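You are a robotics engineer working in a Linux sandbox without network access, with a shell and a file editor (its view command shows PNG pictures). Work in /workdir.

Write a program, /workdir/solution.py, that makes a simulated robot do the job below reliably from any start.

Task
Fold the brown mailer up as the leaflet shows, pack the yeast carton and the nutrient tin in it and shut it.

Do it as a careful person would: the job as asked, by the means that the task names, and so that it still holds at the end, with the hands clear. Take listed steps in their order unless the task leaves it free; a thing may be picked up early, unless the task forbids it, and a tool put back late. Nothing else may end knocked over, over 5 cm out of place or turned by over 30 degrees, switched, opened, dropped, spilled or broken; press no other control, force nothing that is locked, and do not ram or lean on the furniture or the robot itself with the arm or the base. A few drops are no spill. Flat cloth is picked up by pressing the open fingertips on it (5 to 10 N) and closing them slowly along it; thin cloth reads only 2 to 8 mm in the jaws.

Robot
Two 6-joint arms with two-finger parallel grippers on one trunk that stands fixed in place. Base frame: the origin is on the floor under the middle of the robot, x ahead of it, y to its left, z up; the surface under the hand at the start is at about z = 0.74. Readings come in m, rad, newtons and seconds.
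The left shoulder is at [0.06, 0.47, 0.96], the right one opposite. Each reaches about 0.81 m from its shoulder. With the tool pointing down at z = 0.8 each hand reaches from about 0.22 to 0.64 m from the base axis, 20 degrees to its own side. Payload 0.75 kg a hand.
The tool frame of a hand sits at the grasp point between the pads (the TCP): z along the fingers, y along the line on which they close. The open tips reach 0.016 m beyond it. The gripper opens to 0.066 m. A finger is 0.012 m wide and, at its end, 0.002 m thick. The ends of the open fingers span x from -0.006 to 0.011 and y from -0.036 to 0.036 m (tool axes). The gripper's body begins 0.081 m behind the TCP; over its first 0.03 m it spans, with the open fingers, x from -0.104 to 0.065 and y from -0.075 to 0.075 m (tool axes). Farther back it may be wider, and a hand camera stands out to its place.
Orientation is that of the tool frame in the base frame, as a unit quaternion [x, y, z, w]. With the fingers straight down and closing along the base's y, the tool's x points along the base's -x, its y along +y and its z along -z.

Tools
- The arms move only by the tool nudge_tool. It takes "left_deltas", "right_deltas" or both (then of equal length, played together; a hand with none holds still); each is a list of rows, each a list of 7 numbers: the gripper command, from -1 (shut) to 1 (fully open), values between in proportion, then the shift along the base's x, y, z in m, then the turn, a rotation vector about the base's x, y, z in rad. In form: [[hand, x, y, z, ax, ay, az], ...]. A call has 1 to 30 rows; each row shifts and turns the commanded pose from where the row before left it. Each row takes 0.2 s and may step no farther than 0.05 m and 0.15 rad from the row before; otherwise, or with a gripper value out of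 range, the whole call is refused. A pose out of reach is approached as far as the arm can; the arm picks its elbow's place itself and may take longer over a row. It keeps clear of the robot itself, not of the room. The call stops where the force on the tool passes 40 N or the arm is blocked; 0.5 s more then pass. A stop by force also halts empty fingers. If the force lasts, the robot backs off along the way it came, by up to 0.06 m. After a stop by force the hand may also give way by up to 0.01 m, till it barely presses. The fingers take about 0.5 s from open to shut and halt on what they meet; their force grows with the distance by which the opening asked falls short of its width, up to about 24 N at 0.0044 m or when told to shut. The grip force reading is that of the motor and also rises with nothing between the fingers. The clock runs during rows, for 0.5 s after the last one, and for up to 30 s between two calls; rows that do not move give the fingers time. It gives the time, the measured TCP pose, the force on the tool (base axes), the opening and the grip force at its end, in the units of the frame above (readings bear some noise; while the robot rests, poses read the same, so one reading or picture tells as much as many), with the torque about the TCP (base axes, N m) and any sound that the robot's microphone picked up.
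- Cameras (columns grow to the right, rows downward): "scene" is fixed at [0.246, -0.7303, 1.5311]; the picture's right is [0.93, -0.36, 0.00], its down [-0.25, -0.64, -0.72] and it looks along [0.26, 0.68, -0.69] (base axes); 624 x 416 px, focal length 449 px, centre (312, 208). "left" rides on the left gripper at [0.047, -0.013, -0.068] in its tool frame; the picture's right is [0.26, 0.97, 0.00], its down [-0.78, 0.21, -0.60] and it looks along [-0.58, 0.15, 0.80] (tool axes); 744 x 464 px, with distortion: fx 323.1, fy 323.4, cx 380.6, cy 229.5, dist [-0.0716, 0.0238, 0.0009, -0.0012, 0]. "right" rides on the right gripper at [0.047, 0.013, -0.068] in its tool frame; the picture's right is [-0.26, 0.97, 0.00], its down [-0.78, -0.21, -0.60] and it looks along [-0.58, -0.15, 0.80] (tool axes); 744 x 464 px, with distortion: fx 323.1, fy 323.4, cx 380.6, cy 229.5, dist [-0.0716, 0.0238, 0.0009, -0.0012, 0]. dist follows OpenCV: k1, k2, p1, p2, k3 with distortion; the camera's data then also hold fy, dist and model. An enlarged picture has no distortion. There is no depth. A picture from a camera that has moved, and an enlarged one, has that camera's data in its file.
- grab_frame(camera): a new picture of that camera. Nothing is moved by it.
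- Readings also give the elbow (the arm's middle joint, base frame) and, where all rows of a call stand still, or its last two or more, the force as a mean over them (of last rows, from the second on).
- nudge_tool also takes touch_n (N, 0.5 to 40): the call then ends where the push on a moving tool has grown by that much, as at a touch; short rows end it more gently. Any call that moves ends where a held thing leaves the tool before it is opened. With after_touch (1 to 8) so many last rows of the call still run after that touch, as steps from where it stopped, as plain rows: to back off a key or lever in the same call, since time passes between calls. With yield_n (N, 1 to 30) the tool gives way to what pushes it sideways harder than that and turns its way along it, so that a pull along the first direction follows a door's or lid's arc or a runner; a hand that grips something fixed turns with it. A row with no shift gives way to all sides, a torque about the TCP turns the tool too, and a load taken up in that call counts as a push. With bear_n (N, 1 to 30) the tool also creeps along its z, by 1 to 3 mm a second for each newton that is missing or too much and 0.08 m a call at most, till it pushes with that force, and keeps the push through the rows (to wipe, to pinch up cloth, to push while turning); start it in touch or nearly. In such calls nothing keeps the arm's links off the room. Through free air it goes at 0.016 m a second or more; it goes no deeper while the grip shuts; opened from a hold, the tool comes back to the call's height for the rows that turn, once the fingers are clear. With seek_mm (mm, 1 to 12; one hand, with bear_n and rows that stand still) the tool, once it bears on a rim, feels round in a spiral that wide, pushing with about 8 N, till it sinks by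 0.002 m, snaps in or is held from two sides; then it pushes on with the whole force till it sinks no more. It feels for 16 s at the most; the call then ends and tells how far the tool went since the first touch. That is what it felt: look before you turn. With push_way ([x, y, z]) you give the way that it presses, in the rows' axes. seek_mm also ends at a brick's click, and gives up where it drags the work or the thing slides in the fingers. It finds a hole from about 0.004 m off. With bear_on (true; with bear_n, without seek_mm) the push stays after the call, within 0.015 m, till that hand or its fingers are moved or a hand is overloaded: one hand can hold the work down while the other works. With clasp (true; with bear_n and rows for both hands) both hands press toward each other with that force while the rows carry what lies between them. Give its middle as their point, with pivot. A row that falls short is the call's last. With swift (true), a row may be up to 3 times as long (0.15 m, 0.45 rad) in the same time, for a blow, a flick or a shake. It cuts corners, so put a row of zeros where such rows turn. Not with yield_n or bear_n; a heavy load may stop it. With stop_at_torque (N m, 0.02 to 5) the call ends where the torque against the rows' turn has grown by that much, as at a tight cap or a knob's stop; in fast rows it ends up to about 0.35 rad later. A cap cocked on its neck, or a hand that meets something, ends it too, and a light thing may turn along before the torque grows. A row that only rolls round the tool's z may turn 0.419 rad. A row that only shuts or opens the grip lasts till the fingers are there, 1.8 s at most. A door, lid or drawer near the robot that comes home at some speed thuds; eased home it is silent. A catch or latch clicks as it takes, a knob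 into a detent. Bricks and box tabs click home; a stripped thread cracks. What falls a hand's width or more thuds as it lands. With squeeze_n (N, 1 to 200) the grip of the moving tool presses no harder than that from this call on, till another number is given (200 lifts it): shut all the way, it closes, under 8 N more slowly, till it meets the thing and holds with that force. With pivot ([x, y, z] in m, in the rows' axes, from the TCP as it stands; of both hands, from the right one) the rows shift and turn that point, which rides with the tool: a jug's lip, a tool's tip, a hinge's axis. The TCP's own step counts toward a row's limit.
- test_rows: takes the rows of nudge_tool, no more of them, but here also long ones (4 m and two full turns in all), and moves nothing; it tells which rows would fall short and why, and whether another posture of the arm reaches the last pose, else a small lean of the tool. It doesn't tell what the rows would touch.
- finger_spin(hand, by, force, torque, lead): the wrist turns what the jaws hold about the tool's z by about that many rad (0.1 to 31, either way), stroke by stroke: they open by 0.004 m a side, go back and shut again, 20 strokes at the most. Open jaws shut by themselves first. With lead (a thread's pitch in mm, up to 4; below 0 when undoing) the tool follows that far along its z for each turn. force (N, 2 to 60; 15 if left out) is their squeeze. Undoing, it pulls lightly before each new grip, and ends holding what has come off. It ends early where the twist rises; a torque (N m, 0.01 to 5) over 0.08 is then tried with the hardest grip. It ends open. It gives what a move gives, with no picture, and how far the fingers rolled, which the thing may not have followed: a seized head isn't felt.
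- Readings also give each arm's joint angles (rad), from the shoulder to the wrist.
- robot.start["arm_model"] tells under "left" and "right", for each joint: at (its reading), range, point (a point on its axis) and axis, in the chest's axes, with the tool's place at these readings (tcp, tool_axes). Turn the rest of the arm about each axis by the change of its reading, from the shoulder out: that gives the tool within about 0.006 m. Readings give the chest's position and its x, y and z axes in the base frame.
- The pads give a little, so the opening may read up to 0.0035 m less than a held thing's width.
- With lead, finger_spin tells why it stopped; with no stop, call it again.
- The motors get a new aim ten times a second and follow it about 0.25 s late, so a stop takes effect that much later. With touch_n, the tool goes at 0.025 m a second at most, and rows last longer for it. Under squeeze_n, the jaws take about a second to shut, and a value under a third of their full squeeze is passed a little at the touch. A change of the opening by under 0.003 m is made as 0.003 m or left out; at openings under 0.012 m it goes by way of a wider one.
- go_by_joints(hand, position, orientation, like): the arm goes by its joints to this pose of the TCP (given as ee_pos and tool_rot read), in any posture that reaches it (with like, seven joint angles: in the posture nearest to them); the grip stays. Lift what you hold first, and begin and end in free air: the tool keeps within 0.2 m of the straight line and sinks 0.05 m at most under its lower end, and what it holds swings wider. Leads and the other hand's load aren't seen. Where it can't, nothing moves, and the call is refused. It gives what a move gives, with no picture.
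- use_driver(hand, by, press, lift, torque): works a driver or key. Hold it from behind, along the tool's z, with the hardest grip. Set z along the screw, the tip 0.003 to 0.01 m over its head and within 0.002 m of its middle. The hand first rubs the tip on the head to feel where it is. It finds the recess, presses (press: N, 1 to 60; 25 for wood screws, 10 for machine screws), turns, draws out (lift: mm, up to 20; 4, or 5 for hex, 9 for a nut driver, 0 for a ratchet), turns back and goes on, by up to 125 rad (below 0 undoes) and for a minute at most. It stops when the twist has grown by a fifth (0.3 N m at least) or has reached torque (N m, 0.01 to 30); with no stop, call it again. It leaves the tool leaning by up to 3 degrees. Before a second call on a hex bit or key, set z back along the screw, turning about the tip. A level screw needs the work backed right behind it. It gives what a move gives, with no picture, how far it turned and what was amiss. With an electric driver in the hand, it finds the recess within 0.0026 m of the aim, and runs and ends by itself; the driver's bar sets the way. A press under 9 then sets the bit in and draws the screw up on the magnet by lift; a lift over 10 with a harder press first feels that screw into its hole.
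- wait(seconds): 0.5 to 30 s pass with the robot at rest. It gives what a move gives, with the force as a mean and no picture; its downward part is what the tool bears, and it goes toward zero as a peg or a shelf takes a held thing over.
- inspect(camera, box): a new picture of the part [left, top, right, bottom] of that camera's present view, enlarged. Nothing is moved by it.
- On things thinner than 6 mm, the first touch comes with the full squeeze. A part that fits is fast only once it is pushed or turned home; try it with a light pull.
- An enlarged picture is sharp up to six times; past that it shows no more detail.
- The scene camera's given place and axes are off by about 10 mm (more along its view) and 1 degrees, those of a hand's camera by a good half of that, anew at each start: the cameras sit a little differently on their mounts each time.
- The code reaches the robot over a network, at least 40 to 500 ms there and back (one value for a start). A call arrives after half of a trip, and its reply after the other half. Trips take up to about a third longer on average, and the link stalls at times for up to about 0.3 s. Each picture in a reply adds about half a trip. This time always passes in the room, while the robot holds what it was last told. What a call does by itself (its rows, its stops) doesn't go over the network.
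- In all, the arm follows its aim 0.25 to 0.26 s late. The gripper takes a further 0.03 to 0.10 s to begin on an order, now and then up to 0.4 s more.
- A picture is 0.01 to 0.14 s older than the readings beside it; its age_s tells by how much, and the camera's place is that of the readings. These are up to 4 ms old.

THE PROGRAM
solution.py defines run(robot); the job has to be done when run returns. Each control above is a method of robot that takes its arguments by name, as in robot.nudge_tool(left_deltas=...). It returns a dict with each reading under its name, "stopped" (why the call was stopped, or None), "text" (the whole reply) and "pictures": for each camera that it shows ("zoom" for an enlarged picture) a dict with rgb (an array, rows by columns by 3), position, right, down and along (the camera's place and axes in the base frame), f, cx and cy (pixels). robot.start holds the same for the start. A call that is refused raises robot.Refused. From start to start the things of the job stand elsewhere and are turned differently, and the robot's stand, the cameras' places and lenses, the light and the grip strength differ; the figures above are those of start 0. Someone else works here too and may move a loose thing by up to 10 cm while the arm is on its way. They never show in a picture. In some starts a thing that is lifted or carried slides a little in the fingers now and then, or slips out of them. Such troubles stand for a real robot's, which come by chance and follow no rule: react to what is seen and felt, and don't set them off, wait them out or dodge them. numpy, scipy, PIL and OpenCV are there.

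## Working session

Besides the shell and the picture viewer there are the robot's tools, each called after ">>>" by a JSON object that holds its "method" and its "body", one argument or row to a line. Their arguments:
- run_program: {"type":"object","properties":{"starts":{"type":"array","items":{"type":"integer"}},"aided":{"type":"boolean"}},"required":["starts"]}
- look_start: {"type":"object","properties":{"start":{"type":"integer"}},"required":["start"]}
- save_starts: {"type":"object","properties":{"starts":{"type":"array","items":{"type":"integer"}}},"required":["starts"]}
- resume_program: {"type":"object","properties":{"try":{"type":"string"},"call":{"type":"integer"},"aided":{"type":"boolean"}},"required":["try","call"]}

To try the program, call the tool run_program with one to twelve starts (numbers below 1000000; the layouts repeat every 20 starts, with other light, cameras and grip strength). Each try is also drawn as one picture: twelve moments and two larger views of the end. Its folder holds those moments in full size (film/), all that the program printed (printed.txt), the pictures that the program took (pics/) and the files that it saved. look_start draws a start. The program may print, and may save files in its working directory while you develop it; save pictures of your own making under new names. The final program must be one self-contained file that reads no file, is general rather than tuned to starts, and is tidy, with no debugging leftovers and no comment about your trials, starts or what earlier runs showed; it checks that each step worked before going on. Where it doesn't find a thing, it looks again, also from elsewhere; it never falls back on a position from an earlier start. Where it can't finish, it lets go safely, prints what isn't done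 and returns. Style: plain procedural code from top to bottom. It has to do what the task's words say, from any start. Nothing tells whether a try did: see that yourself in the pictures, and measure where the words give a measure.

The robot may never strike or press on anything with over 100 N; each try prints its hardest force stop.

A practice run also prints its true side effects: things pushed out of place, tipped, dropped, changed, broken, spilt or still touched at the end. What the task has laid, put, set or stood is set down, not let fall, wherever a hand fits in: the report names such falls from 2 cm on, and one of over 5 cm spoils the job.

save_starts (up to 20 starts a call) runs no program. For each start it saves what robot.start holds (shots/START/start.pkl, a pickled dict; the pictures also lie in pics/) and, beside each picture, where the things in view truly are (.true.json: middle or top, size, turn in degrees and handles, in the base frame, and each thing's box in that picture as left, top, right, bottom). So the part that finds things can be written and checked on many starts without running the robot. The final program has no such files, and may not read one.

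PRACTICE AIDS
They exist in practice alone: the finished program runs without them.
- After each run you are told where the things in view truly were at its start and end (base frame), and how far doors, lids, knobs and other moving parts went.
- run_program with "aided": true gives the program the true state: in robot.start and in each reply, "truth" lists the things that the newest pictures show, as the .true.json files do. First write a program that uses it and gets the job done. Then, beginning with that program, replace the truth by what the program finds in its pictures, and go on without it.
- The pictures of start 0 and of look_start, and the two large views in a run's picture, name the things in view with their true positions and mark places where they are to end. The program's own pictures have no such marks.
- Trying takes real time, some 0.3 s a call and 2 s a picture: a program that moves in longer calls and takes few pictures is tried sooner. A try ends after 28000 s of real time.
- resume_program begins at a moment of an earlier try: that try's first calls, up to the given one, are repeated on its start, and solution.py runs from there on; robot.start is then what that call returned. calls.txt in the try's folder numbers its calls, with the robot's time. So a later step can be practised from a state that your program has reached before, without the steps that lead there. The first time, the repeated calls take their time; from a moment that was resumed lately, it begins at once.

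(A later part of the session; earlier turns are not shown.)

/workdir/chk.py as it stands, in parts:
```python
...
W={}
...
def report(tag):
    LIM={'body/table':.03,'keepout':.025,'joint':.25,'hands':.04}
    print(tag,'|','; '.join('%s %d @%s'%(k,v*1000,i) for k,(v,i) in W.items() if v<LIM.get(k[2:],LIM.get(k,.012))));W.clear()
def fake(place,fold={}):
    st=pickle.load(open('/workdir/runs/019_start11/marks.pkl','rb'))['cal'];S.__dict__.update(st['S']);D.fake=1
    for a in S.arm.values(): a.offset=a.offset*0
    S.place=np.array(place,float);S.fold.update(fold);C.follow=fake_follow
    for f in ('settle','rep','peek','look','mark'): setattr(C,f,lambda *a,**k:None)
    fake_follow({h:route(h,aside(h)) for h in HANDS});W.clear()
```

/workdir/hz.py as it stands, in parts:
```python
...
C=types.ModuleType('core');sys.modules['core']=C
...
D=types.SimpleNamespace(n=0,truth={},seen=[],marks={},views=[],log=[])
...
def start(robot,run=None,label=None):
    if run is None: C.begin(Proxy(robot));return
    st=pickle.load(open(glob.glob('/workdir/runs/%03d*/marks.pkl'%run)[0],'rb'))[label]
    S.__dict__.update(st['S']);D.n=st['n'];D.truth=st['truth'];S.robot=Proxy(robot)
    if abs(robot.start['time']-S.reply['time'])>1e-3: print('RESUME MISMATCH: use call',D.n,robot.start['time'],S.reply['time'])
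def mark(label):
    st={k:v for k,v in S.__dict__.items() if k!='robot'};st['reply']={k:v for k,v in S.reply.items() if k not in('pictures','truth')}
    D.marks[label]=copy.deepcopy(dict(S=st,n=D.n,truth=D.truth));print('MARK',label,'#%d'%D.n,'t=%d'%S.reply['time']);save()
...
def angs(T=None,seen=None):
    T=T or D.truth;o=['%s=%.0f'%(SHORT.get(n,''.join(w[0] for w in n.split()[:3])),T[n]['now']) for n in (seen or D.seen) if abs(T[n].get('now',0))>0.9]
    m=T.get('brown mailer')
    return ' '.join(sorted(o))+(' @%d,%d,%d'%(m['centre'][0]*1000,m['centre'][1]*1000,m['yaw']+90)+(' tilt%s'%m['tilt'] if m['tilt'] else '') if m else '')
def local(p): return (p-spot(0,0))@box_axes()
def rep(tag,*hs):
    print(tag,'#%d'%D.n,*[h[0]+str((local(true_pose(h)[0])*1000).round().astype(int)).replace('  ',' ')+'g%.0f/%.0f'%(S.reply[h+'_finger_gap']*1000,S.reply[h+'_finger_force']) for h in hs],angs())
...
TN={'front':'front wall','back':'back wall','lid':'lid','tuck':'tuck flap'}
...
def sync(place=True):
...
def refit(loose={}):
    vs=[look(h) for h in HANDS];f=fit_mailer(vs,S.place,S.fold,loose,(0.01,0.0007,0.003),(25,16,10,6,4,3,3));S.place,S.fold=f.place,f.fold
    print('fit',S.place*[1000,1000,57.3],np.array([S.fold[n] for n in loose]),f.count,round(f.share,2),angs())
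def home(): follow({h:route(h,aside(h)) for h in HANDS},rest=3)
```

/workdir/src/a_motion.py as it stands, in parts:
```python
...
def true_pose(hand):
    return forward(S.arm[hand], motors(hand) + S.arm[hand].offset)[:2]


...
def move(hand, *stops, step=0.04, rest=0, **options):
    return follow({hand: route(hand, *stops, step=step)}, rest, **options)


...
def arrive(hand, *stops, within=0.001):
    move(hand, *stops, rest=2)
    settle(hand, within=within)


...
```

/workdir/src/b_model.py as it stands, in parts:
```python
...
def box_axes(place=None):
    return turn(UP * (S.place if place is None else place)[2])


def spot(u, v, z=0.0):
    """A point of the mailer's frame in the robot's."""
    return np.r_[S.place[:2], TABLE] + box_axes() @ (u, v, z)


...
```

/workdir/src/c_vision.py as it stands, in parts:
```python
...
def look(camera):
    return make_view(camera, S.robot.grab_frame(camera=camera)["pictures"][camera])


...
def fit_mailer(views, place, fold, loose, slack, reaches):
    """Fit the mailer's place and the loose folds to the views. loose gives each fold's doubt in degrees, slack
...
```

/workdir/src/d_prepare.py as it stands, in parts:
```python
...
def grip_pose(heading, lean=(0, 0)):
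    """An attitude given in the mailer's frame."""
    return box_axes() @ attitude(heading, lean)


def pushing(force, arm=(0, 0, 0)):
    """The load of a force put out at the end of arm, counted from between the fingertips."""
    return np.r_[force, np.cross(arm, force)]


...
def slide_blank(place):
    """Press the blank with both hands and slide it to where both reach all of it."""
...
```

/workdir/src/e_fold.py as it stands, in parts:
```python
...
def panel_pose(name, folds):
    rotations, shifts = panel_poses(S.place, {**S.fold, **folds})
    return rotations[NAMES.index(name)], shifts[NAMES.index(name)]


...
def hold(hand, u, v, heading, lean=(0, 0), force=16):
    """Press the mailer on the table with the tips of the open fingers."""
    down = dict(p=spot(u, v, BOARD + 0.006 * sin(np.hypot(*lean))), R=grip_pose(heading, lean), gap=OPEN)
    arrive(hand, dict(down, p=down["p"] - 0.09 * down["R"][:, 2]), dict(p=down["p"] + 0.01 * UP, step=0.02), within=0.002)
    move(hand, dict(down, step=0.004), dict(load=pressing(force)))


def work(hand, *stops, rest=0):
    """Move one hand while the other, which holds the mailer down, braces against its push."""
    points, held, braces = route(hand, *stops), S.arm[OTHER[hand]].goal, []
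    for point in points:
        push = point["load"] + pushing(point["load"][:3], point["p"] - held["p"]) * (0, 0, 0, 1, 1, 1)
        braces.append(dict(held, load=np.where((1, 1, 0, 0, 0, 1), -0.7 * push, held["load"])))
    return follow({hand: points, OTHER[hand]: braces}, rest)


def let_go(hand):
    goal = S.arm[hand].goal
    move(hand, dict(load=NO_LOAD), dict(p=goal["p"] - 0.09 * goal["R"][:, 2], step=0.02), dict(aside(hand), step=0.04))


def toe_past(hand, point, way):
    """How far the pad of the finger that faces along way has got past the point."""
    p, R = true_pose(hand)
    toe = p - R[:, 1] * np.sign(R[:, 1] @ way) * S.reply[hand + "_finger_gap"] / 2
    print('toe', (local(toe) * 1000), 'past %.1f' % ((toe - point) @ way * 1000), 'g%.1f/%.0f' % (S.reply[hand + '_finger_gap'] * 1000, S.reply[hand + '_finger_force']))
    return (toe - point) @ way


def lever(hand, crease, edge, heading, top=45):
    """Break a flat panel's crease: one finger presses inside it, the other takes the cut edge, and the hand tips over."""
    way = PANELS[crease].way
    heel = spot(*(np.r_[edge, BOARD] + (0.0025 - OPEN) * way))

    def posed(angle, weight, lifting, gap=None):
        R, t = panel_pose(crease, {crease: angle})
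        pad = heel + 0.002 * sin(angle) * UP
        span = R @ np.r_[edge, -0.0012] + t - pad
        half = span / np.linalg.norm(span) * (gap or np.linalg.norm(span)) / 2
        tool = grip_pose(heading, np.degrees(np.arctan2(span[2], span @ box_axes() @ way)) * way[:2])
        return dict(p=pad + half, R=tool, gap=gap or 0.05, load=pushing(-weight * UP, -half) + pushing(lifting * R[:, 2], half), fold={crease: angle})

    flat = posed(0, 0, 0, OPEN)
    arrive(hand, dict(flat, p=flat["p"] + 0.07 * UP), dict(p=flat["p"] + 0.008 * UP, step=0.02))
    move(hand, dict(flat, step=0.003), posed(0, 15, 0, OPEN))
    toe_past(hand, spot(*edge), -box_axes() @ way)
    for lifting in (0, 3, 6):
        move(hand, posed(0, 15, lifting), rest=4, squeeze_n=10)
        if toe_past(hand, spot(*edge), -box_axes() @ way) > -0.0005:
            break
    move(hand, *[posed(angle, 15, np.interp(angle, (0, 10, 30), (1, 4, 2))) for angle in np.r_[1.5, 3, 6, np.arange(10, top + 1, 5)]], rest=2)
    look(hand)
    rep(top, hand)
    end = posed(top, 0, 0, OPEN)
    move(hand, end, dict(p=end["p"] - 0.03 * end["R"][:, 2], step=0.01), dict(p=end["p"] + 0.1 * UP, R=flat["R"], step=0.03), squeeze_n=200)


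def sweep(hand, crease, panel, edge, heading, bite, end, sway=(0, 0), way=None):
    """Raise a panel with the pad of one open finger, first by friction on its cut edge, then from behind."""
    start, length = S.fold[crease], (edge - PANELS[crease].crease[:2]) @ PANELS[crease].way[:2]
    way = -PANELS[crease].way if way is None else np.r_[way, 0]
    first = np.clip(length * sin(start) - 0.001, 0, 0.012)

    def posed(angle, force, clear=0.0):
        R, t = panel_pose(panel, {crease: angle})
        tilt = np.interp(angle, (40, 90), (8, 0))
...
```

View /workdir/v/s1.png

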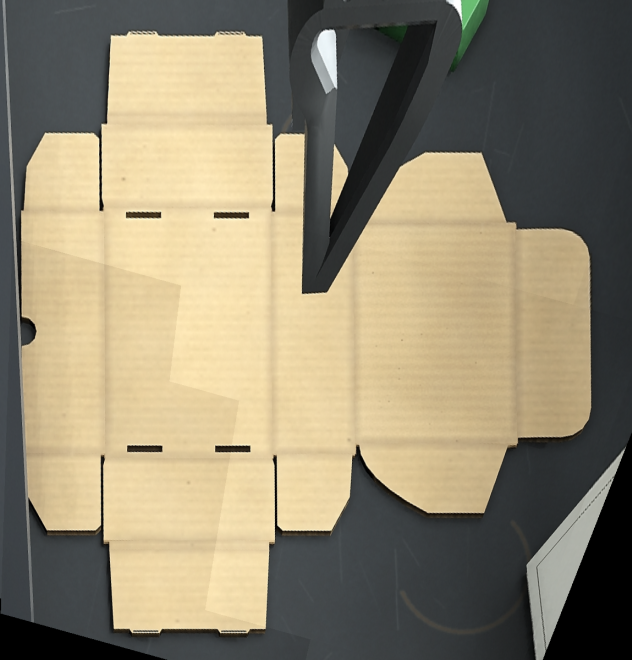

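```bash
cd /workdir
python3 - <<'E'
s=open('src/e_fold.py').read()
a=s.index('def lever(');b=s.index('def sweep(')
s=s[:a]+'''def glance(hand, loose=()):
    """Correct the mailer's place, and the loose folds, by what this hand's camera sees."""
    fit = fit_mailer([look(hand)], S.place, S.fold, dict(loose), (0.003, 0.0003, 0.002), (16, 10, 6, 4, 3))
    print('glance', (fit.place - S.place) * [1000, 1000, 57.3], np.array([fit.fold[n] for n in dict(loose)]), fit.count, round(fit.share, 2), angs())
    if fit.count > 60 and fit.share > 0.6:
        S.place, S.fold = fit.place, fit.fold


def lever(hand, crease, edge, heading, clear, top=45):
    """Break a flat panel's crease: one finger presses inside it, the other takes the cut edge, and the hand tips over."""
    way = PANELS[crease].way

    def posed(angle, weight, lifting, gap=None):
        R, t = panel_pose(crease, {crease: angle})
        pad = spot(*(np.r_[edge, BOARD] + (clear - OPEN) * way)) + 0.002 * sin(angle) * UP
        span = R @ np.r_[edge, -0.0012] + t - pad
        half = span / np.linalg.norm(span) * (gap or np.linalg.norm(span)) / 2
        tool = grip_pose(heading, np.degrees(np.arctan2(span[2], span @ box_axes() @ way)) * way[:2])
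        return dict(p=pad + half, R=tool, gap=gap or 0.045, load=pushing(-weight * UP, -half) + pushing(lifting * R[:, 2], half), fold={crease: angle})

    flat = posed(0, 0, 0, OPEN)
    arrive(hand, dict(flat, p=flat["p"] + 0.07 * UP), dict(p=flat["p"] + 0.03 * UP, step=0.02), within=0.003)
    glance(hand)
    flat = posed(0, 0, 0, OPEN)
    arrive(hand, dict(flat, p=flat["p"] + 0.007 * UP, step=0.01))
    toe_past(hand, spot(*edge), -box_axes() @ way)
    move(hand, dict(flat, step=0.003), posed(0, 15, 0, OPEN))
    toe_past(hand, spot(*edge), -box_axes() @ way)
    for lifting in (0, 3, 6):
        move(hand, posed(0, 15, lifting), rest=4, squeeze_n=10)
        if toe_past(hand, spot(*edge), -box_axes() @ way) > -0.0005:
            break
    look(hand)
    move(hand, *[posed(angle, 15, np.interp(angle, (0, 10, 30), (1, 4, 2))) for angle in np.r_[1.5, 3, 6, np.arange(10, top + 1, 5)]], rest=2)
    look(hand)
    rep(top, hand)
    end = posed(top, 0, 0, OPEN)
    move(hand, end, dict(p=end["p"] - 0.03 * end["R"][:, 2], step=0.01), dict(p=end["p"] + 0.1 * UP, R=flat["R"], step=0.03), squeeze_n=200)


'''+s[b:]
open('src/e_fold.py','w').write(s)
E
cat > solution.py <<'E'
import sys,re; sys.path.insert(0,'/workdir')
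from hz import *
def run(robot):
    start(robot,27,'walls')
    lever('left','back',(0.1188,0.103),-90,0.0045,35)
    home();sync(0);refit({'front':5,'back':5})
    mark('levered')
E
```

```text
(no output)
```

>>> {"method": "resume_program", "body": {
  "try": "027_start0",
  "call": 124,
  "aided": true
}}

```text
start 0: the program ran to its end; ended at 257 s after 19 calls; force stops 0; side effects: none; picture: runs/028_start0/film.png
truly, at the start (base frame, m): brown mailer middle [0.336, 0.055, 0.741], turned -100.0 degrees; yeast carton middle [0.536, 0.36, 0.749], turned -179.0 degrees; brown mailer inside top [0.34, 0.054, 0.743], turned -100.0 degrees; nutrient tin middle [0.466, -0.263, 0.749], turned 156.0 degrees; brown mailer left outer wall middle [0.357, 0.177, 0.741], turned to 0.0 degrees (shut 90.0, open 0.0); brown mailer left front ear middle [0.267, 0.186, 0.741], turned to -0.0 degrees (shut 90.0, open 0.0); brown mailer left wall top middle [0.363, 0.21, 0.741], turned to 0.0 degrees (shut 90.0, open 0.0); brown mailer left inner wall middle [0.369, 0.243, 0.741], turned to 0.0 degrees (shut 90.0, open 0.0); brown mailer front wall middle [0.245, 0.071, 0.741], turned to 0.0 degrees (shut 90.0, open 0.0); brown mailer left back ear middle [0.445, 0.155, 0.741], turned to 0.0 degrees (shut 90.0, open 0.0); brown mailer right outer wall middle [0.314, -0.067, 0.741], turned to 0.0 degrees (shut 90.0, open 0.0); brown mailer right front ear middle [0.226, -0.045, 0.741], turned to -0.0 degrees (shut 90.0, open 0.0); brown mailer right wall top middle [0.309, -0.101, 0.741], turned to 0.0 degrees (shut 90.0, open 0.0); brown mailer right inner wall middle [0.303, -0.134, 0.741], turned to 0.0 degrees (shut 90.0, open 0.0); brown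 mailer back wall middle [0.427, 0.039, 0.741], turned to -0.0 degrees (shut 90.0, open 0.0); brown mailer right back ear middle [0.405, -0.076, 0.741], turned to 0.0 degrees (shut 90.0, open 0.0)
truly, at the end (base frame, m): brown mailer middle [0.369, 0.067, 0.744], turned -86.0 degrees; yeast carton middle [0.536, 0.36, 0.749], turned -179.0 degrees; brown mailer inside top [0.373, 0.067, 0.745], turned -86.0 degrees; nutrient tin middle [0.466, -0.263, 0.749], turned 156.0 degrees; brown mailer left front ear middle [0.293, 0.179, 0.775], turned to -13.3 degrees (shut 90.0, open 0.0); brown mailer left inner wall middle [0.356, 0.258, 0.744], turned to -0.0 degrees (shut 90.0, open 0.0); brown mailer right front ear middle [0.309, -0.054, 0.775], turned to -13.3 degrees (shut 90.0, open 0.0); brown mailer right inner wall middle [0.382, -0.124, 0.744], turned to 0.2 degrees (shut 90.0, open 0.0); brown mailer left wall top middle [0.358, 0.225, 0.744], turned to 0.1 degrees (shut 90.0, open 0.0); brown mailer right wall top middle [0.38, -0.09, 0.744], turned to -0.2 degrees (shut 90.0, open 0.0); brown mailer left outer wall middle [0.361, 0.191, 0.744], turned to -0.0 degrees (shut 90.0, open 0.0); brown mailer right outer wall middle [0.377, -0.057, 0.744], turned to 0.0 degrees (shut 90.0, open 0.0); brown mailer left back ear middle [0.451, 0.19, 0.742], turned to -0.0 degrees (shut 90.0, open 0.0); brown mailer front wall middle [0.307, 0.063, 0.776], turned to 86.5 degrees (shut 90.0, open 0.0); brown mailer right back ear middle [0.467, -0.044, 0.742], turned to 0.0 degrees (shut 90.0, open 0.0); brown mailer left lid wing middle [0.545, 0.184, 0.742], turned to -0.0 degrees (shut 90.0, open 0.0)
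truly, parts that move: brown mailer left outer wall turns from 90 (shut) to 0 (open) degrees: 0 at the start, 0 to 0.3 on the way, -0 at the end; brown mailer left front ear turns from 90 (shut) to 0 (open) degrees: -0 at the start, -32 to -0 on the way, -13.3 at the end; brown mailer left wall top turns from 90 (shut) to 0 (open) degrees: 0 at the start, 0 to 0.1 on the way, 0.1 at the end; brown mailer left inner wall turns from 90 (shut) to 0 (open) degrees: 0 at the start, 0 to 0 on the way, -0 at the end; brown mailer front wall turns from 90 (shut) to 0 (open) degrees: 0 at the start, 0 to 149.7 on the way, 86.5 at the end; brown mailer left back ear turns from 90 (shut) to 0 (open) degrees: 0 at the start, 0 to 1 on the way, -0 at the end; brown mailer right outer wall turns from 90 (shut) to 0 (open) degrees: 0 at the start, -0.2 to 0.1 on the way, 0 at the end; brown mailer right front ear turns from 90 (shut) to 0 (open) degrees: -0 at the start, -32 to -0 on the way, -13.3 at the end
RESUME MISMATCH: use call 124 230.8 230.1
glance [ 1.  -0.1  0. ] [] 304 0.97 F=87 @370,68,3
toe [123.7 104.    5.7] past -4.9 g66.0/0
toe [123.8 105.8  -0.6] past -5.0 g65.7/0
toe [119.1 105.5  -0.1] past -0.3 g60.4/9
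35 #138 l[ 78 106 14]g45/0 B=2 F=87 @370,68,4
sync #141 B=2 F=86 lfe=-13 rfe=-13 @369,67,4 tilt2 unseen ['Lid', 'Tk', 'lfe', 'rlw']
fit [373.5  70.1   3.9] [90.1  0.3] 859 0.95 F=86 lfe=-13 rfe=-13 @369,67,4 tilt2
MARK levered #143 t=256
```

```bash
cd /workdir && cat runs/026_start0/printed.txt | head -12; cat > solution.py <<'E'
import sys,re; sys.path.insert(0,'/workdir')
from hz import *
def trial(hand,crease,edge,heading,clear,sq,top):
    way = PANELS[crease].way
    def posed(angle, weight, lifting, gap=None):
        R, t = panel_pose(crease, {crease: angle})
        pad = spot(*(np.r_[edge, BOARD] + (clear - OPEN) * way)) + 0.002 * sin(angle) * UP
        span = R @ np.r_[edge, -0.0012] + t - pad
        half = span / np.linalg.norm(span) * (gap or np.linalg.norm(span)) / 2
        tool = grip_pose(heading, np.degrees(np.arctan2(span[2], span @ box_axes() @ way)) * way[:2])
        return dict(p=pad + half, R=tool, gap=gap or 0.045, load=pushing(-weight * UP, -half) + pushing(lifting * R[:, 2], half))
    flat = posed(0, 0, 0, OPEN)
    arrive(hand, dict(flat, p=flat["p"] + 0.07 * UP), dict(p=flat["p"] + 0.03 * UP, step=0.02), within=0.003)
    glance(hand)
    flat = posed(0, 0, 0, OPEN)
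    arrive(hand, dict(flat, p=flat["p"] + 0.007 * UP, step=0.01))
    move(hand, dict(flat, step=0.003), posed(0, 15, 0, OPEN))
    move(hand, posed(0, 15, 0), rest=6, squeeze_n=sq)
    print('sq',sq,end=' ');toe_past(hand, spot(*edge), -box_axes() @ way)
    t0=S.reply['time']
    move(hand, posed(top, 15, 3))
    for i in range(7):
        r=S.robot.grab_frame(camera='scene' if 0 else hand)
        p,R=true_pose(hand);y=R[:,1]*np.sign(R[:,1]@box_axes()@way);g=S.reply[hand+'_finger_gap']
        print(' t%.1f'%(r['time']-t0),'toe',local(p+y*g/2)[[0,2]]*1000,'heel',local(p-y*g/2)[[0,2]]*1000,'g%.1f/%.0f'%(g*1000,S.reply[hand+'_finger_force']),'B %.1f ear %.1f'%(D.truth['back wall']['now'],D.truth['left back ear']['now']))
        if g<0.055:break
        S.reply=S.robot.wait(seconds=0.5*2**(i//2))
    move(hand,posed(0,5,0,OPEN),rest=2,squeeze_n=200)
    move(hand,dict(flat,p=flat['p']+0.03*UP))
def run(robot):
    start(robot,27,'walls')
    for sq in (5,10,20):
        trial('left','back',(0.1188,0.103),-90,0.0045,sq,7)
E
```

```text
RESUME MISMATCH: use call 44 61.2 60.7
toe [-123.   58.   -1.] past -1.3 g65.7/0
toe [-120.7   58.5   -0.6] past 1.0 g63.0/9
45 #50 l[-83 58 22]g57/9 F=42 @378,72,0
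sync #53 F=18 @379,72,0 unseen ['Lid', 'Tk', 'llw', 'rlw']
fit [381.8  74.4   0.3] [17.5  0.1] 894 1.0 F=18 @379,72,0
[-3.3, -6.1, 23.6]
toe [227.6 115.2   0.2] past -4.6 g66.0/0
toe [223.4 114.8   0.3] past -0.7 g66.0/0
45 #65 l[145 95 122]g66/0 F=18 @378,71,1
sync #72 F=18 @378,71,1 unseen ['B', 'Lid', 'Tk', 'rlw']
fit [380.6  73.4   0.6] [17.5  0.6] 894 1.0 F=18 @378,71,1
```

>>> {"method": "resume_program", "body": {
  "try": "027_start0",
  "call": 124,
  "aided": true
}}

```text
start 0: the program crashed; ended at 246 s after 10 calls; force stops 0; side effects: refill left side is still touched; picture: runs/029_start0/film.png
truly, at the start (base frame, m): brown mailer middle [0.336, 0.055, 0.741], turned -100.0 degrees; yeast carton middle [0.536, 0.36, 0.749], turned -179.0 degrees; brown mailer inside top [0.34, 0.054, 0.743], turned -100.0 degrees; nutrient tin middle [0.466, -0.263, 0.749], turned 156.0 degrees; brown mailer left outer wall middle [0.357, 0.177, 0.741], turned to 0.0 degrees (shut 90.0, open 0.0); brown mailer left front ear middle [0.267, 0.186, 0.741], turned to -0.0 degrees (shut 90.0, open 0.0); brown mailer left wall top middle [0.363, 0.21, 0.741], turned to 0.0 degrees (shut 90.0, open 0.0); brown mailer left inner wall middle [0.369, 0.243, 0.741], turned to 0.0 degrees (shut 90.0, open 0.0); brown mailer front wall middle [0.245, 0.071, 0.741], turned to 0.0 degrees (shut 90.0, open 0.0); brown mailer left back ear middle [0.445, 0.155, 0.741], turned to 0.0 degrees (shut 90.0, open 0.0); brown mailer right outer wall middle [0.314, -0.067, 0.741], turned to 0.0 degrees (shut 90.0, open 0.0); brown mailer right front ear middle [0.226, -0.045, 0.741], turned to -0.0 degrees (shut 90.0, open 0.0); brown mailer right wall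 top middle [0.309, -0.101, 0.741], turned to 0.0 degrees (shut 90.0, open 0.0); brown mailer right inner wall middle [0.303, -0.134, 0.741], turned to 0.0 degrees (shut 90.0, open 0.0); brown mailer back wall middle [0.427, 0.039, 0.741], turned to -0.0 degrees (shut 90.0, open 0.0); brown mailer right back ear middle [0.405, -0.076, 0.741], turned to 0.0 degrees (shut 90.0, open 0.0)
truly, at the end (base frame, m): brown mailer middle [0.372, 0.068, 0.742], turned -87.0 degrees; yeast carton middle [0.536, 0.36, 0.749], turned -179.0 degrees; brown mailer inside top [0.376, 0.068, 0.743], turned -87.0 degrees; nutrient tin middle [0.466, -0.263, 0.749], turned 156.0 degrees; brown mailer left back ear middle [0.457, 0.19, 0.742], turned to 1.0 degrees (shut 90.0, open 0.0); brown mailer left outer wall middle [0.367, 0.192, 0.741], turned to -0.0 degrees (shut 90.0, open 0.0); brown mailer left wall top middle [0.365, 0.226, 0.742], turned to 0.0 degrees (shut 90.0, open 0.0); brown mailer back wall middle [0.464, 0.072, 0.742], turned to 0.0 degrees (shut 90.0, open 0.0); brown mailer left lid wing middle [0.551, 0.181, 0.742], turned to 0.0 degrees (shut 90.0, open 0.0); brown mailer left inner wall middle [0.363, 0.259, 0.742], turned to 0.0 degrees (shut 90.0, open 0.0); brown mailer lid middle [0.555, 0.077, 0.742], turned to -0.0 degrees (shut 90.0, open 0.0); brown mailer left front ear middle [0.297, 0.181, 0.77], turned to -13.3 degrees (shut 90.0, open 0.0); brown mailer front wall middle [0.309, 0.065, 0.772], turned to 86.7 degrees (shut 90.0, open 0.0); brown mailer tuck flap middle [0.641, 0.081, 0.742], turned to 0.0 degrees (shut 90.0, open 0.0); brown mailer right back ear middle [0.468, -0.045, 0.742], turned to 0.0 degrees (shut 90.0, open 0.0); brown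 mailer right lid wing middle [0.561, -0.028, 0.742], turned to 0.2 degrees (shut 90.0, open 0.0)
truly, parts that move: brown mailer left outer wall turns from 90 (shut) to 0 (open) degrees: 0 at the start, 0 to 0 on the way, -0 at the end; brown mailer left front ear turns from 90 (shut) to 0 (open) degrees: -0 at the start, -13.3 to -0 on the way, -13.3 at the end; brown mailer left wall top turns from 90 (shut) to 0 (open) degrees: 0 at the start, 0 to 0 on the way, 0 at the end; brown mailer left inner wall turns from 90 (shut) to 0 (open) degrees: 0 at the start, 0 to 0 on the way, 0 at the end; brown mailer front wall turns from 90 (shut) to 0 (open) degrees: 0 at the start, 0 to 86.7 on the way, 86.7 at the end; brown mailer left back ear turns from 90 (shut) to 0 (open) degrees: 0 at the start, 0 to 1 on the way, 1 at the end; brown mailer right outer wall turns from 90 (shut) to 0 (open) degrees: 0 at the start, 0 to 0 on the way, 0 at the end; brown mailer right front ear turns from 90 (shut) to 0 (open) degrees: -0 at the start, -13.3 to -0 on the way, -13.3 at the end
RESUME MISMATCH: use call 124 230.8 230.1
glance [ 1. -0.  0.] [] 305 0.98 F=87 rfe=-13 @370,68,3
sq 5 toe [121.1 101.8  -0.7] past -2.3 g64.7/4
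Traceback (most recent call last):
  File "solution.py", line 33, in run
    trial('left','back',(0.1188,0.103),-90,0.0045,sq,7)
    ~~~~~^^^^^^^^^^^^^^^^^^^^^^^^^^^^^^^^^^^^^^^^^^^^^^
  File "solution.py", line 25, in trial
    print(' t%.1f'%(r['time']-t0),'toe',local(p+y*g/2)[[0,2]]*1000,'heel',local(p-y*g/2)[[0,2]]*1000,'g%.1f/%.0f'%(g*1000,S.reply[hand+'_finger_force']),'B %.1f ear %.1f'%(D.truth['back wall']['now'],D.truth['left back ear']['now']))
                    ~^^^^^^^^
KeyError: 'time'
```

```bash
cd /workdir && sed -i "s/r\['time'\]-t0/S.reply['time']-t0/" solution.py && sed -i "s/for sq in (5,10,20)/for sq in (10,20,6)/" solution.py && grep -n "t0" solution.py | head
```

```text
20:    t0=S.reply['time']
25:        print(' t%.1f'%(S.reply['time']-t0),'toe',local(p+y*g/2)[[0,2]]*1000,'heel',local(p-y*g/2)[[0,2]]*1000,'g%.1f/%.0f'%(g*1000,S.reply[hand+'_finger_force']),'B %.1f ear %.1f'%(D.truth['back wall']['now'],D.truth['left back ear']['now']))
```

>>> {"method": "resume_program", "body": {
  "try": "027_start0",
  "call": 124,
  "aided": true
}}

```text
start 0: the program ran to its end; ended at 296 s after 48 calls; force stops 0; side effects: refill left back ear is still touched; refill left side is still touched; refill left dust is still touched; picture: runs/030_start0/film.png
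truly, at the start (base frame, m): brown mailer middle [0.336, 0.055, 0.741], turned -100.0 degrees; yeast carton middle [0.536, 0.36, 0.749], turned -179.0 degrees; brown mailer inside top [0.34, 0.054, 0.743], turned -100.0 degrees; nutrient tin middle [0.466, -0.263, 0.749], turned 156.0 degrees; brown mailer left outer wall middle [0.357, 0.177, 0.741], turned to 0.0 degrees (shut 90.0, open 0.0); brown mailer left front ear middle [0.267, 0.186, 0.741], turned to -0.0 degrees (shut 90.0, open 0.0); brown mailer left wall top middle [0.363, 0.21, 0.741], turned to 0.0 degrees (shut 90.0, open 0.0); brown mailer left inner wall middle [0.369, 0.243, 0.741], turned to 0.0 degrees (shut 90.0, open 0.0); brown mailer front wall middle [0.245, 0.071, 0.741], turned to 0.0 degrees (shut 90.0, open 0.0); brown mailer left back ear middle [0.445, 0.155, 0.741], turned to 0.0 degrees (shut 90.0, open 0.0); brown mailer right outer wall middle [0.314, -0.067, 0.741], turned to 0.0 degrees (shut 90.0, open 0.0); brown mailer right front ear middle [0.226, -0.045, 0.741], turned to -0.0 degrees (shut 90.0, open 0.0); brown mailer right wall top middle [0.309, -0.101, 0.741], turned to 0.0 degrees (shut 90.0, open 0.0); brown mailer right inner wall middle [0.303, -0.134, 0.741], turned to 0.0 degrees (shut 90.0, open 0.0); brown mailer back wall middle [0.427, 0.039, 0.741], turned to -0.0 degrees (shut 90.0, open 0.0); brown mailer right back ear middle [0.405, -0.076, 0.741], turned to 0.0 degrees (shut 90.0, open 0.0)
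truly, at the end (base frame, m): brown mailer middle [0.362, 0.068, 0.765], turned -86.0 degrees; yeast carton middle [0.536, 0.36, 0.749], turned -179.0 degrees; brown mailer inside top [0.366, 0.068, 0.767], turned -86.0 degrees; nutrient tin middle [0.466, -0.263, 0.749], turned 156.0 degrees; brown mailer left back ear middle [0.445, 0.19, 0.771], turned to -3.1 degrees (shut 90.0, open 0.0); brown mailer left lid wing middle [0.539, 0.183, 0.769], turned to -2.1 degrees (shut 90.0, open 0.0); brown mailer left outer wall middle [0.354, 0.191, 0.771], turned to -3.5 degrees (shut 90.0, open 0.0); brown mailer back wall middle [0.454, 0.073, 0.765], turned to -1.2 degrees (shut 90.0, open 0.0); brown mailer left wall top middle [0.352, 0.225, 0.771], turned to 0.0 degrees (shut 90.0, open 0.0); brown mailer left inner wall middle [0.35, 0.258, 0.771], turned to -0.0 degrees (shut 90.0, open 0.0); brown mailer lid middle [0.544, 0.079, 0.763], turned to -0.2 degrees (shut 90.0, open 0.0); brown mailer front wall middle [0.298, 0.062, 0.795], turned to 86.1 degrees (shut 90.0, open 0.0); brown mailer tuck flap middle [0.631, 0.085, 0.762], turned to 0.0 degrees (shut 90.0, open 0.0); brown mailer right back ear middle [0.46, -0.044, 0.758], turned to 0.9 degrees (shut 90.0, open 0.0); brown mailer right lid wing middle [0.552, -0.025, 0.757], turned to 1.3 degrees (shut 90.0, open 0.0); brown mailer right front ear middle [0.299, -0.055, 0.786], turned to -13.3 degrees (shut 90.0, open 0.0)
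truly, parts that move: brown mailer left outer wall turns from 90 (shut) to 0 (open) degrees: 0 at the start, -3.9 to 2.9 on the way, -3.5 at the end; brown mailer left front ear turns from 90 (shut) to 0 (open) degrees: -0 at the start, -13.3 to -0 on the way, -13.3 at the end; brown mailer left wall top turns from 90 (shut) to 0 (open) degrees: 0 at the start, 0 to 0 on the way, 0 at the end; brown mailer left inner wall turns from 90 (shut) to 0 (open) degrees: 0 at the start, 0 to 0 on the way, -0 at the end; brown mailer front wall turns from 90 (shut) to 0 (open) degrees: 0 at the start, 0 to 86.7 on the way, 86.1 at the end; brown mailer left back ear turns from 90 (shut) to 0 (open) degrees: 0 at the start, -3.2 to 3.9 on the way, -3.1 at the end; brown mailer right outer wall turns from 90 (shut) to 0 (open) degrees: 0 at the start, 0 to 0.5 on the way, 0.2 at the end; brown mailer right front ear turns from 90 (shut) to 0 (open) degrees: -0 at the start, -13.3 to -0 on the way, -13.3 at the end
RESUME MISMATCH: use call 124 230.8 230.1
glance [ 1. -0.  0.] [] 305 0.98 F=87 rfe=-13 @370,68,3
sq 10 toe [119.  103.7  -0.4] past -0.2 g60.4/9
 t0.9 toe [118.8   5.9] heel [58.6  2.2] g60.4/8 B 5.9 ear 3.7
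 t2.4 toe [118.9   6. ] heel [58.6  2.1] g60.4/8 B 5.9 ear 3.7
 t3.8 toe [118.9   6. ] heel [58.6  2.1] g60.4/8 B 5.9 ear 3.8
 t5.8 toe [118.9   6. ] heel [58.6  2.1] g60.4/8 B 5.9 ear 3.8
 t7.7 toe [118.9   6. ] heel [58.6  2.1] g60.4/8 B 5.9 ear 3.8
 t10.7 toe [118.7   6.1] heel [58.7  2.2] g60.1/8 B 5.9 ear 3.8
 t13.7 toe [118.8   6.2] heel [58.8  2.2] g60.1/8 B 5.9 ear 3.9
glance [ 0.5 -1.3 -1.6] [] 33 0.11 F=86 lbe=-2 llw=-1 low=-3 rfe=-13 @364,68,3 tilt6
sq 20 toe [119.8 103.9  -0.8] past -1.0 g53.5/19
 t0.8 toe [116.5   3.6] heel [63.1  0.2] g53.5/18 B 4.7 ear -0.3
glance [-1.4  0.  -1.5] [] 31 0.1 B=-1 F=86 lbe=-3 llw=-2 low=-4 rfe=-13 rlw=1 @363,67,3 tilt4
sq 6 toe [120.6 104.5  -0.8] past -1.8 g54.5/4
 t1.0 toe [116.8   4. ] heel [62.8  0.4] g54.1/4 B 4.6 ear -0.2
```

```bash
cd /workdir && ls runs/030_start0/pics | grep png | tr '\n' ' '; python3 - <<'E'
import cv2,glob,numpy as np
f=sorted(glob.glob('/workdir/runs/030_start0/pics/*left.png'))
ims=[cv2.imread(f[i])[150:420,150:620] for i in (-12,-5,-4,-3)]
cv2.imwrite('/workdir/v/s1.png',np.vstack([np.hstack(ims[:2]),np.hstack(ims[2:])]))
E
```

```text
157_right.png 160_left.png 167_left.png 169_left.png 171_left.png 173_left.png 175_left.png 177_left.png 179_left.png 185_left.png 193_left.png 197_left.png 207_left.png 
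```

View /workdir/v/s1.png

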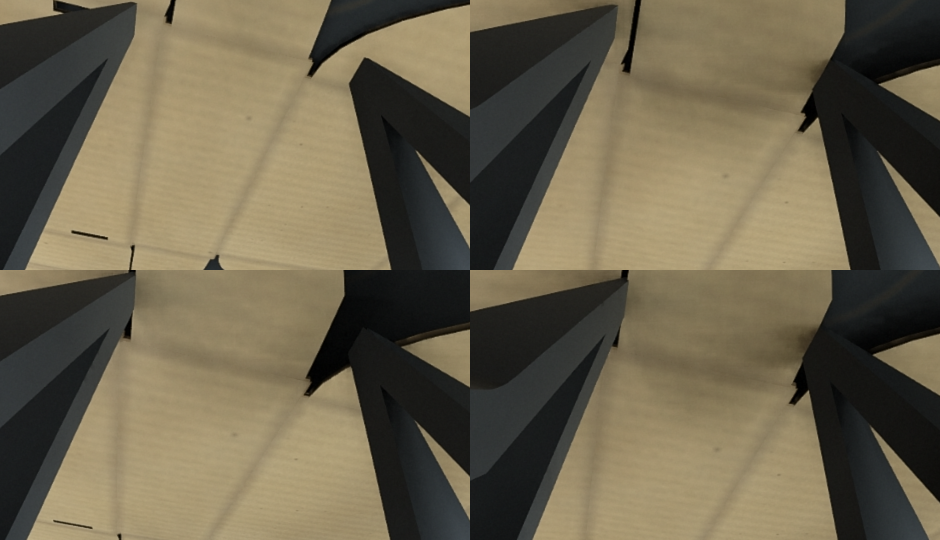

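```bash
cd /workdir
python3 - <<'E'
s=open('solution.py').read()
a=s.index("    t0=S.reply");
s=s[:a]+'''    for top in (7,10,13,16,20,25,30,36):
        move(hand, posed(top, 15, 4))
        r=S.robot.grab_frame(camera=hand)
        p,R=true_pose(hand);y=R[:,1]*np.sign(R[:,1]@box_axes()@way);g=S.reply[hand+'_finger_gap']
        print(' ',top,'toe',local(p+y*g/2)*1000,'heel',local(p-y*g/2)[[0,2]]*1000,'g%.1f/%.0f'%(g*1000,S.reply[hand+'_finger_force']),'B %.1f ear %.1f'%(D.truth['back wall']['now'],D.truth['left back ear']['now']))
        if g<0.053:break
    end=dict(posed(top,0,0),gap=g+0.004)
    move(hand,end,rest=2,squeeze_n=200)
    move(hand,dict(p=end['p']-0.03*end['R'][:,2],step=0.01),dict(flat,p=flat['p']+0.07*UP))
    return top>30
def run(robot):
    start(robot,27,'walls')
    for sq in (10,16):
        if trial('left','back',(0.1188,0.102),-90,0.0045,sq,7): break
    home();sync(0);refit({'front':5,'back':8});mark('levered')
'''
open('solution.py','w').write(s)
E
```

```text
(no output)
```

>>> {"method": "resume_program", "body": {
  "try": "027_start0",
  "call": 124,
  "aided": true
}}

```text
start 0: the program ran to its end; ended at 283 s after 49 calls; force stops 0; side effects: refill left back ear is still touched; refill left side is still touched; refill left dust is still touched; picture: runs/031_start0/film.png
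truly, at the start (base frame, m): brown mailer middle [0.336, 0.055, 0.741], turned -100.0 degrees; yeast carton middle [0.536, 0.36, 0.749], turned -179.0 degrees; brown mailer inside top [0.34, 0.054, 0.743], turned -100.0 degrees; nutrient tin middle [0.466, -0.263, 0.749], turned 156.0 degrees; brown mailer left outer wall middle [0.357, 0.177, 0.741], turned to 0.0 degrees (shut 90.0, open 0.0); brown mailer left front ear middle [0.267, 0.186, 0.741], turned to -0.0 degrees (shut 90.0, open 0.0); brown mailer left wall top middle [0.363, 0.21, 0.741], turned to 0.0 degrees (shut 90.0, open 0.0); brown mailer left inner wall middle [0.369, 0.243, 0.741], turned to 0.0 degrees (shut 90.0, open 0.0); brown mailer front wall middle [0.245, 0.071, 0.741], turned to 0.0 degrees (shut 90.0, open 0.0); brown mailer left back ear middle [0.445, 0.155, 0.741], turned to 0.0 degrees (shut 90.0, open 0.0); brown mailer right outer wall middle [0.314, -0.067, 0.741], turned to 0.0 degrees (shut 90.0, open 0.0); brown mailer right front ear middle [0.226, -0.045, 0.741], turned to -0.0 degrees (shut 90.0, open 0.0); brown mailer right wall top middle [0.309, -0.101, 0.741], turned to 0.0 degrees (shut 90.0, open 0.0); brown mailer right inner wall middle [0.303, -0.134, 0.741], turned to 0.0 degrees (shut 90.0, open 0.0); brown mailer back wall middle [0.427, 0.039, 0.741], turned to -0.0 degrees (shut 90.0, open 0.0); brown mailer right back ear middle [0.405, -0.076, 0.741], turned to 0.0 degrees (shut 90.0, open 0.0)
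truly, at the end (base frame, m): brown mailer middle [0.24, 0.192, 0.921], turned -61.0 degrees; yeast carton middle [0.536, 0.36, 0.749], turned -179.0 degrees; brown mailer inside top [0.244, 0.194, 0.922], turned -61.0 degrees; nutrient tin middle [0.466, -0.263, 0.749], turned 156.0 degrees; brown mailer left back ear middle [0.262, 0.336, 0.948], turned to 0.5 degrees (shut 90.0, open 0.0); brown mailer left lid wing middle [0.349, 0.37, 0.948], turned to 0.5 degrees (shut 90.0, open 0.0); brown mailer left outer wall middle [0.181, 0.296, 0.954], turned to -8.9 degrees (shut 90.0, open 0.0); brown mailer back wall middle [0.318, 0.239, 0.913], turned to 11.5 degrees (shut 90.0, open 0.0); brown mailer left wall top middle [0.164, 0.325, 0.959], turned to 1.0 degrees (shut 90.0, open 0.0); brown mailer left inner wall middle [0.147, 0.353, 0.964], turned to 0.1 degrees (shut 90.0, open 0.0); brown mailer lid middle [0.398, 0.283, 0.917], turned to -0.4 degrees (shut 90.0, open 0.0); brown mailer left front ear middle [0.135, 0.247, 0.993], turned to -13.3 degrees (shut 90.0, open 0.0); brown mailer front wall middle [0.195, 0.153, 0.959], turned to 86.1 degrees (shut 90.0, open 0.0); brown mailer tuck flap middle [0.473, 0.325, 0.92], turned to -0.0 degrees (shut 90.0, open 0.0); brown mailer right back ear middle [0.372, 0.141, 0.878], turned to 0.0 degrees (shut 90.0, open 0.0); brown mailer right lid wing middle [0.448, 0.196, 0.886], turned to 0.2 degrees (shut 90.0, open 0.0)
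truly, parts that move: brown mailer left outer wall turns from 90 (shut) to 0 (open) degrees: 0 at the start, -8.9 to 0 on the way, -8.9 at the end; brown mailer left front ear turns from 90 (shut) to 0 (open) degrees: -0 at the start, -13.3 to -0 on the way, -13.3 at the end; brown mailer left wall top turns from 90 (shut) to 0 (open) degrees: 0 at the start, 0 to 1 on the way, 1 at the end; brown mailer left inner wall turns from 90 (shut) to 0 (open) degrees: 0 at the start, 0 to 0.1 on the way, 0.1 at the end; brown mailer front wall turns from 90 (shut) to 0 (open) degrees: 0 at the start, 0 to 86.7 on the way, 86.1 at the end; brown mailer left back ear turns from 90 (shut) to 0 (open) degrees: 0 at the start, -2.5 to 11.4 on the way, 0.5 at the end; brown mailer right outer wall turns from 90 (shut) to 0 (open) degrees: 0 at the start, 0 to 0.8 on the way, 0.8 at the end; brown mailer right front ear turns from 90 (shut) to 0 (open) degrees: -0 at the start, -13.3 to -0 on the way, -13.3 at the end
RESUME MISMATCH: use call 124 230.8 230.1
glance [ 0.9 -0.   0. ] [] 306 0.98 F=87 rfe=-13 @370,68,3
sq 10 toe [119.1 102.5  -0.6] past -0.3 g61.4/9
  7 toe [118.8 102.6   6.3] heel [57.5  2.2] g61.4/8 B 6.2 ear 4.3
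  10 toe [118.3 102.4   9.1] heel [57.5  2.3] g61.1/8 B 8.5 ear 6.3
  13 toe [117.7 102.6  12.1] heel [57.4  2.5] g61.1/9 B 11.1 ear 8.0
  16 toe [117.3 102.6  15.1] heel [57.5  2.5] g61.1/9 B 13.6 ear 10.2
  20 toe [115.9 102.8  18.8] heel [57.4  2.7] g60.7/8 B 17.0 ear 11.4
  25 toe [102.7 102.8  19. ] heel [58.9  3.3] g46.5/0 B 3.1 ear -0.0
glance [-2.4  0.3  0.3] [] 254 0.82 B=3 F=86 rfe=-13 @367,68,3 tilt3
sq 16 toe [118.4 101.6  -0.6] past 0.4 g61.4/14
  7 toe [112.8 103.7   4.7] heel [59.2  1.1] g53.8/15 B 8.2 ear -0.6
  10 toe [112.7 103.8   6.5] heel [59.3  0.6] g53.8/14 B 10.3 ear -0.7
  13 toe [112.3 103.9   8.8] heel [59.1  0.5] g53.8/14 B 12.9 ear -0.9
  16 toe [111.2 104.3  11.6] heel [58.5  0.8] g53.8/14 B 15.6 ear -1.1
  20 toe [109.5 104.5  14.7] heel [57.8  0.8] g53.5/14 B 18.8 ear -1.4
  25 toe [107.7 104.7  19.2] heel [57.3  1.2] g53.5/14 B 23.4 ear -1.8
  30 toe [105.3 104.6  23.3] heel [56.4  1.5] g53.5/14 B 27.8 ear -2.1
  36 toe [102.8 104.7  28.2] heel [56.3  1.7] g53.5/14 B 33.1 ear -2.5
sync #171 B=12 F=86 lfe=-13 low=-9 lwt=1 rfe=-13 @240,192,29 tilt19 unseen ['rfe', 'row', 'rwt', 'riw']
fit [401.8  58.4   6.9] [86.1  3.3] 55 0.06 B=12 F=86 lfe=-13 low=-9 lwt=1 @240,192,29 tilt19
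MARK levered #173 t=281
```

```bash
cd /workdir
python3 - <<'E'
s=open('src/e_fold.py').read()
b=s.index('def sweep(')
s=s[:b]+'''def pry(hand, crease, panel, edge, way, facing, bite, top):
    """Break a flat panel's crease: the closing finger bites on its cut edge, along way, and lifts it by friction."""
    way = np.r_[way, 0] / np.linalg.norm(way)

    def posed(angle, gap, force, clear=0.0):
        R, t = panel_pose(panel, {crease: angle})
        tool = grip_pose(np.degrees(np.arctan2(way[1], way[0])) + facing, 10 * way[:2])
        inward = box_axes() @ (way * cos(10) + UP * sin(10))
        toe = R @ np.r_[edge, -BOARD / 2] + t - clear * box_axes() @ way
        return dict(p=toe + inward * OPEN / 2, R=tool, gap=gap, load=pushing(box_axes() @ force, -inward * OPEN / 2), fold={crease: angle})

    beside = posed(0, OPEN, 0 * UP, 0.004)
    arrive(hand, dict(beside, p=beside["p"] + 0.07 * UP), dict(p=beside["p"] + 0.03 * UP, step=0.02), within=0.003)
    glance(hand)
    beside = posed(0, OPEN, 0 * UP, 0.004)
    arrive(hand, dict(beside, p=beside["p"] + 0.006 * UP, step=0.01), within=0.0015)
    move(hand, dict(beside, step=0.003), posed(0, OPEN, -4 * UP, 0.004), rest=1)
    toe_past(hand, spot(*edge), box_axes() @ way)
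    work(hand, posed(0, 0.036, 0.5 * bite * way, 0.004), rest=8, squeeze_n=bite / 2)
    toe_past(hand, spot(*edge), box_axes() @ way)
    for angle in np.r_[1, 2, 4, 8, np.arange(12, top + 1, 6)]:
        work(hand, dict(posed(angle, 0.036, 0.5 * bite * way + UP, 0.004), step=0.004))
        look(hand)
        toe_past(hand, spot(*edge), box_axes() @ way)
        print('   ', angle, angs())
        if S.reply[hand + "_finger_gap"] < 0.037 and angle > 3 and D.truth[TN[crease]]['now'] < 1:
            break
    work(hand, posed(0.6 * angle, OPEN, 0 * UP, 0.006), squeeze_n=200, rest=2)
    move(hand, dict(p=S.arm[hand].goal["p"] + 0.08 * UP))


'''+s[b:]
s=s.replace('def work(hand, *stops, rest=0):','def work(hand, *stops, rest=0, **options):').replace('OTHER[hand]: braces}, rest)','OTHER[hand]: braces}, rest, **options)')
open('src/e_fold.py','w').write(s)
E
echo "C.TN=TN" >> hz.py
cat > t5.py <<'E'
from chk import *
C.glance=C.toe_past=lambda *a,**k:0
C.angs=lambda:''
C.print=lambda *a,**k:0
fake(FAR_PLACE,dict(front=18,back=0))
S.reply=dict(S.reply,left_finger_gap=.05,right_finger_gap=.05)
C.hold('right',0.0,0.01,90,(0,25));report('hold')
C.pry('left','back','left wing',(0.2195,0.124),(-0.9,-0.44),90,6,30);report('back')
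S.fold['back']=0
C.pry('left','left outer','left inner',(0,0.2187),(0,-1),-90,6,30);report('side')
E
python3 t5.py
```

```text
hold | r joint 201 @j1 [ 0 10  5]
back | l joint -63 @j2 24; l REACH -1000 @[193.9 111.5  75.7]{'back': 0}; r joint 201 @j1 [ 0 10  5]; l left wing 5 @30
side | l joint -14 @j2 0; r joint 201 @j1 [ 0 10  5]; l left inner 7 @18
```

```bash
cd /workdir && cat > t5.py <<'E'
from chk import *
C.glance=C.toe_past=lambda *a,**k:0
C.angs=lambda:''
C.print=lambda *a,**k:0
for x in (0.345,0.33,0.315):
  fake((x,0.07,0),dict(front=87,back=0))
  S.reply=dict(S.reply,left_finger_gap=.05,right_finger_gap=.05)
  C.hold('right',0.012,0.0,90,(0,25));report('hold')
  C.pry('left','back','left wing',(0.2195,0.124),(-0.9,-0.44),90,6,30);report('back')
  S.fold['back']=12
  C.let_go('right');C.hold('right',0.0,-0.19,-90,(0,15));W.clear()
  C.sweep('left','back','left wing',(0.2225,0.115),90,3,150,(20,10));report('sweep')
E
python3 t5.py
cat > solution.py <<'E'
import sys,re; sys.path.insert(0,'/workdir')
from hz import *
def run(robot):
    start(robot,27,'levered')
    slide_blank(np.array([0.33,0.07,0]));home();refit({'front':3});mark('near')
    hold('right',0.012,0.0,90,(0,25))
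    pry('left','back','left wing',(0.2195,0.124),(-0.9,-0.44),90,6,30)
    move('left',dict(p=spot(0.05,0.2,0.14)));sync(0)
    pry('left','left outer','left inner',(0,0.2187),(0,-1),-90,6,30)
    let_go('left');let_go('right');sync(0)
E
```

```text
hold | 
back | l joint 132 @j1 0; l left wing 3 @18
sweep | l keepout 21 @150; l joint 219 @j2 12; l left wing 1 @85
hold | 
back | l joint 199 @j1 0; l left wing 3 @18
sweep | l keepout 10 @150; l left wing 1 @85
hold | 
back | l left wing 3 @18
sweep | l keepout 0 @150; l left wing 1 @85
```

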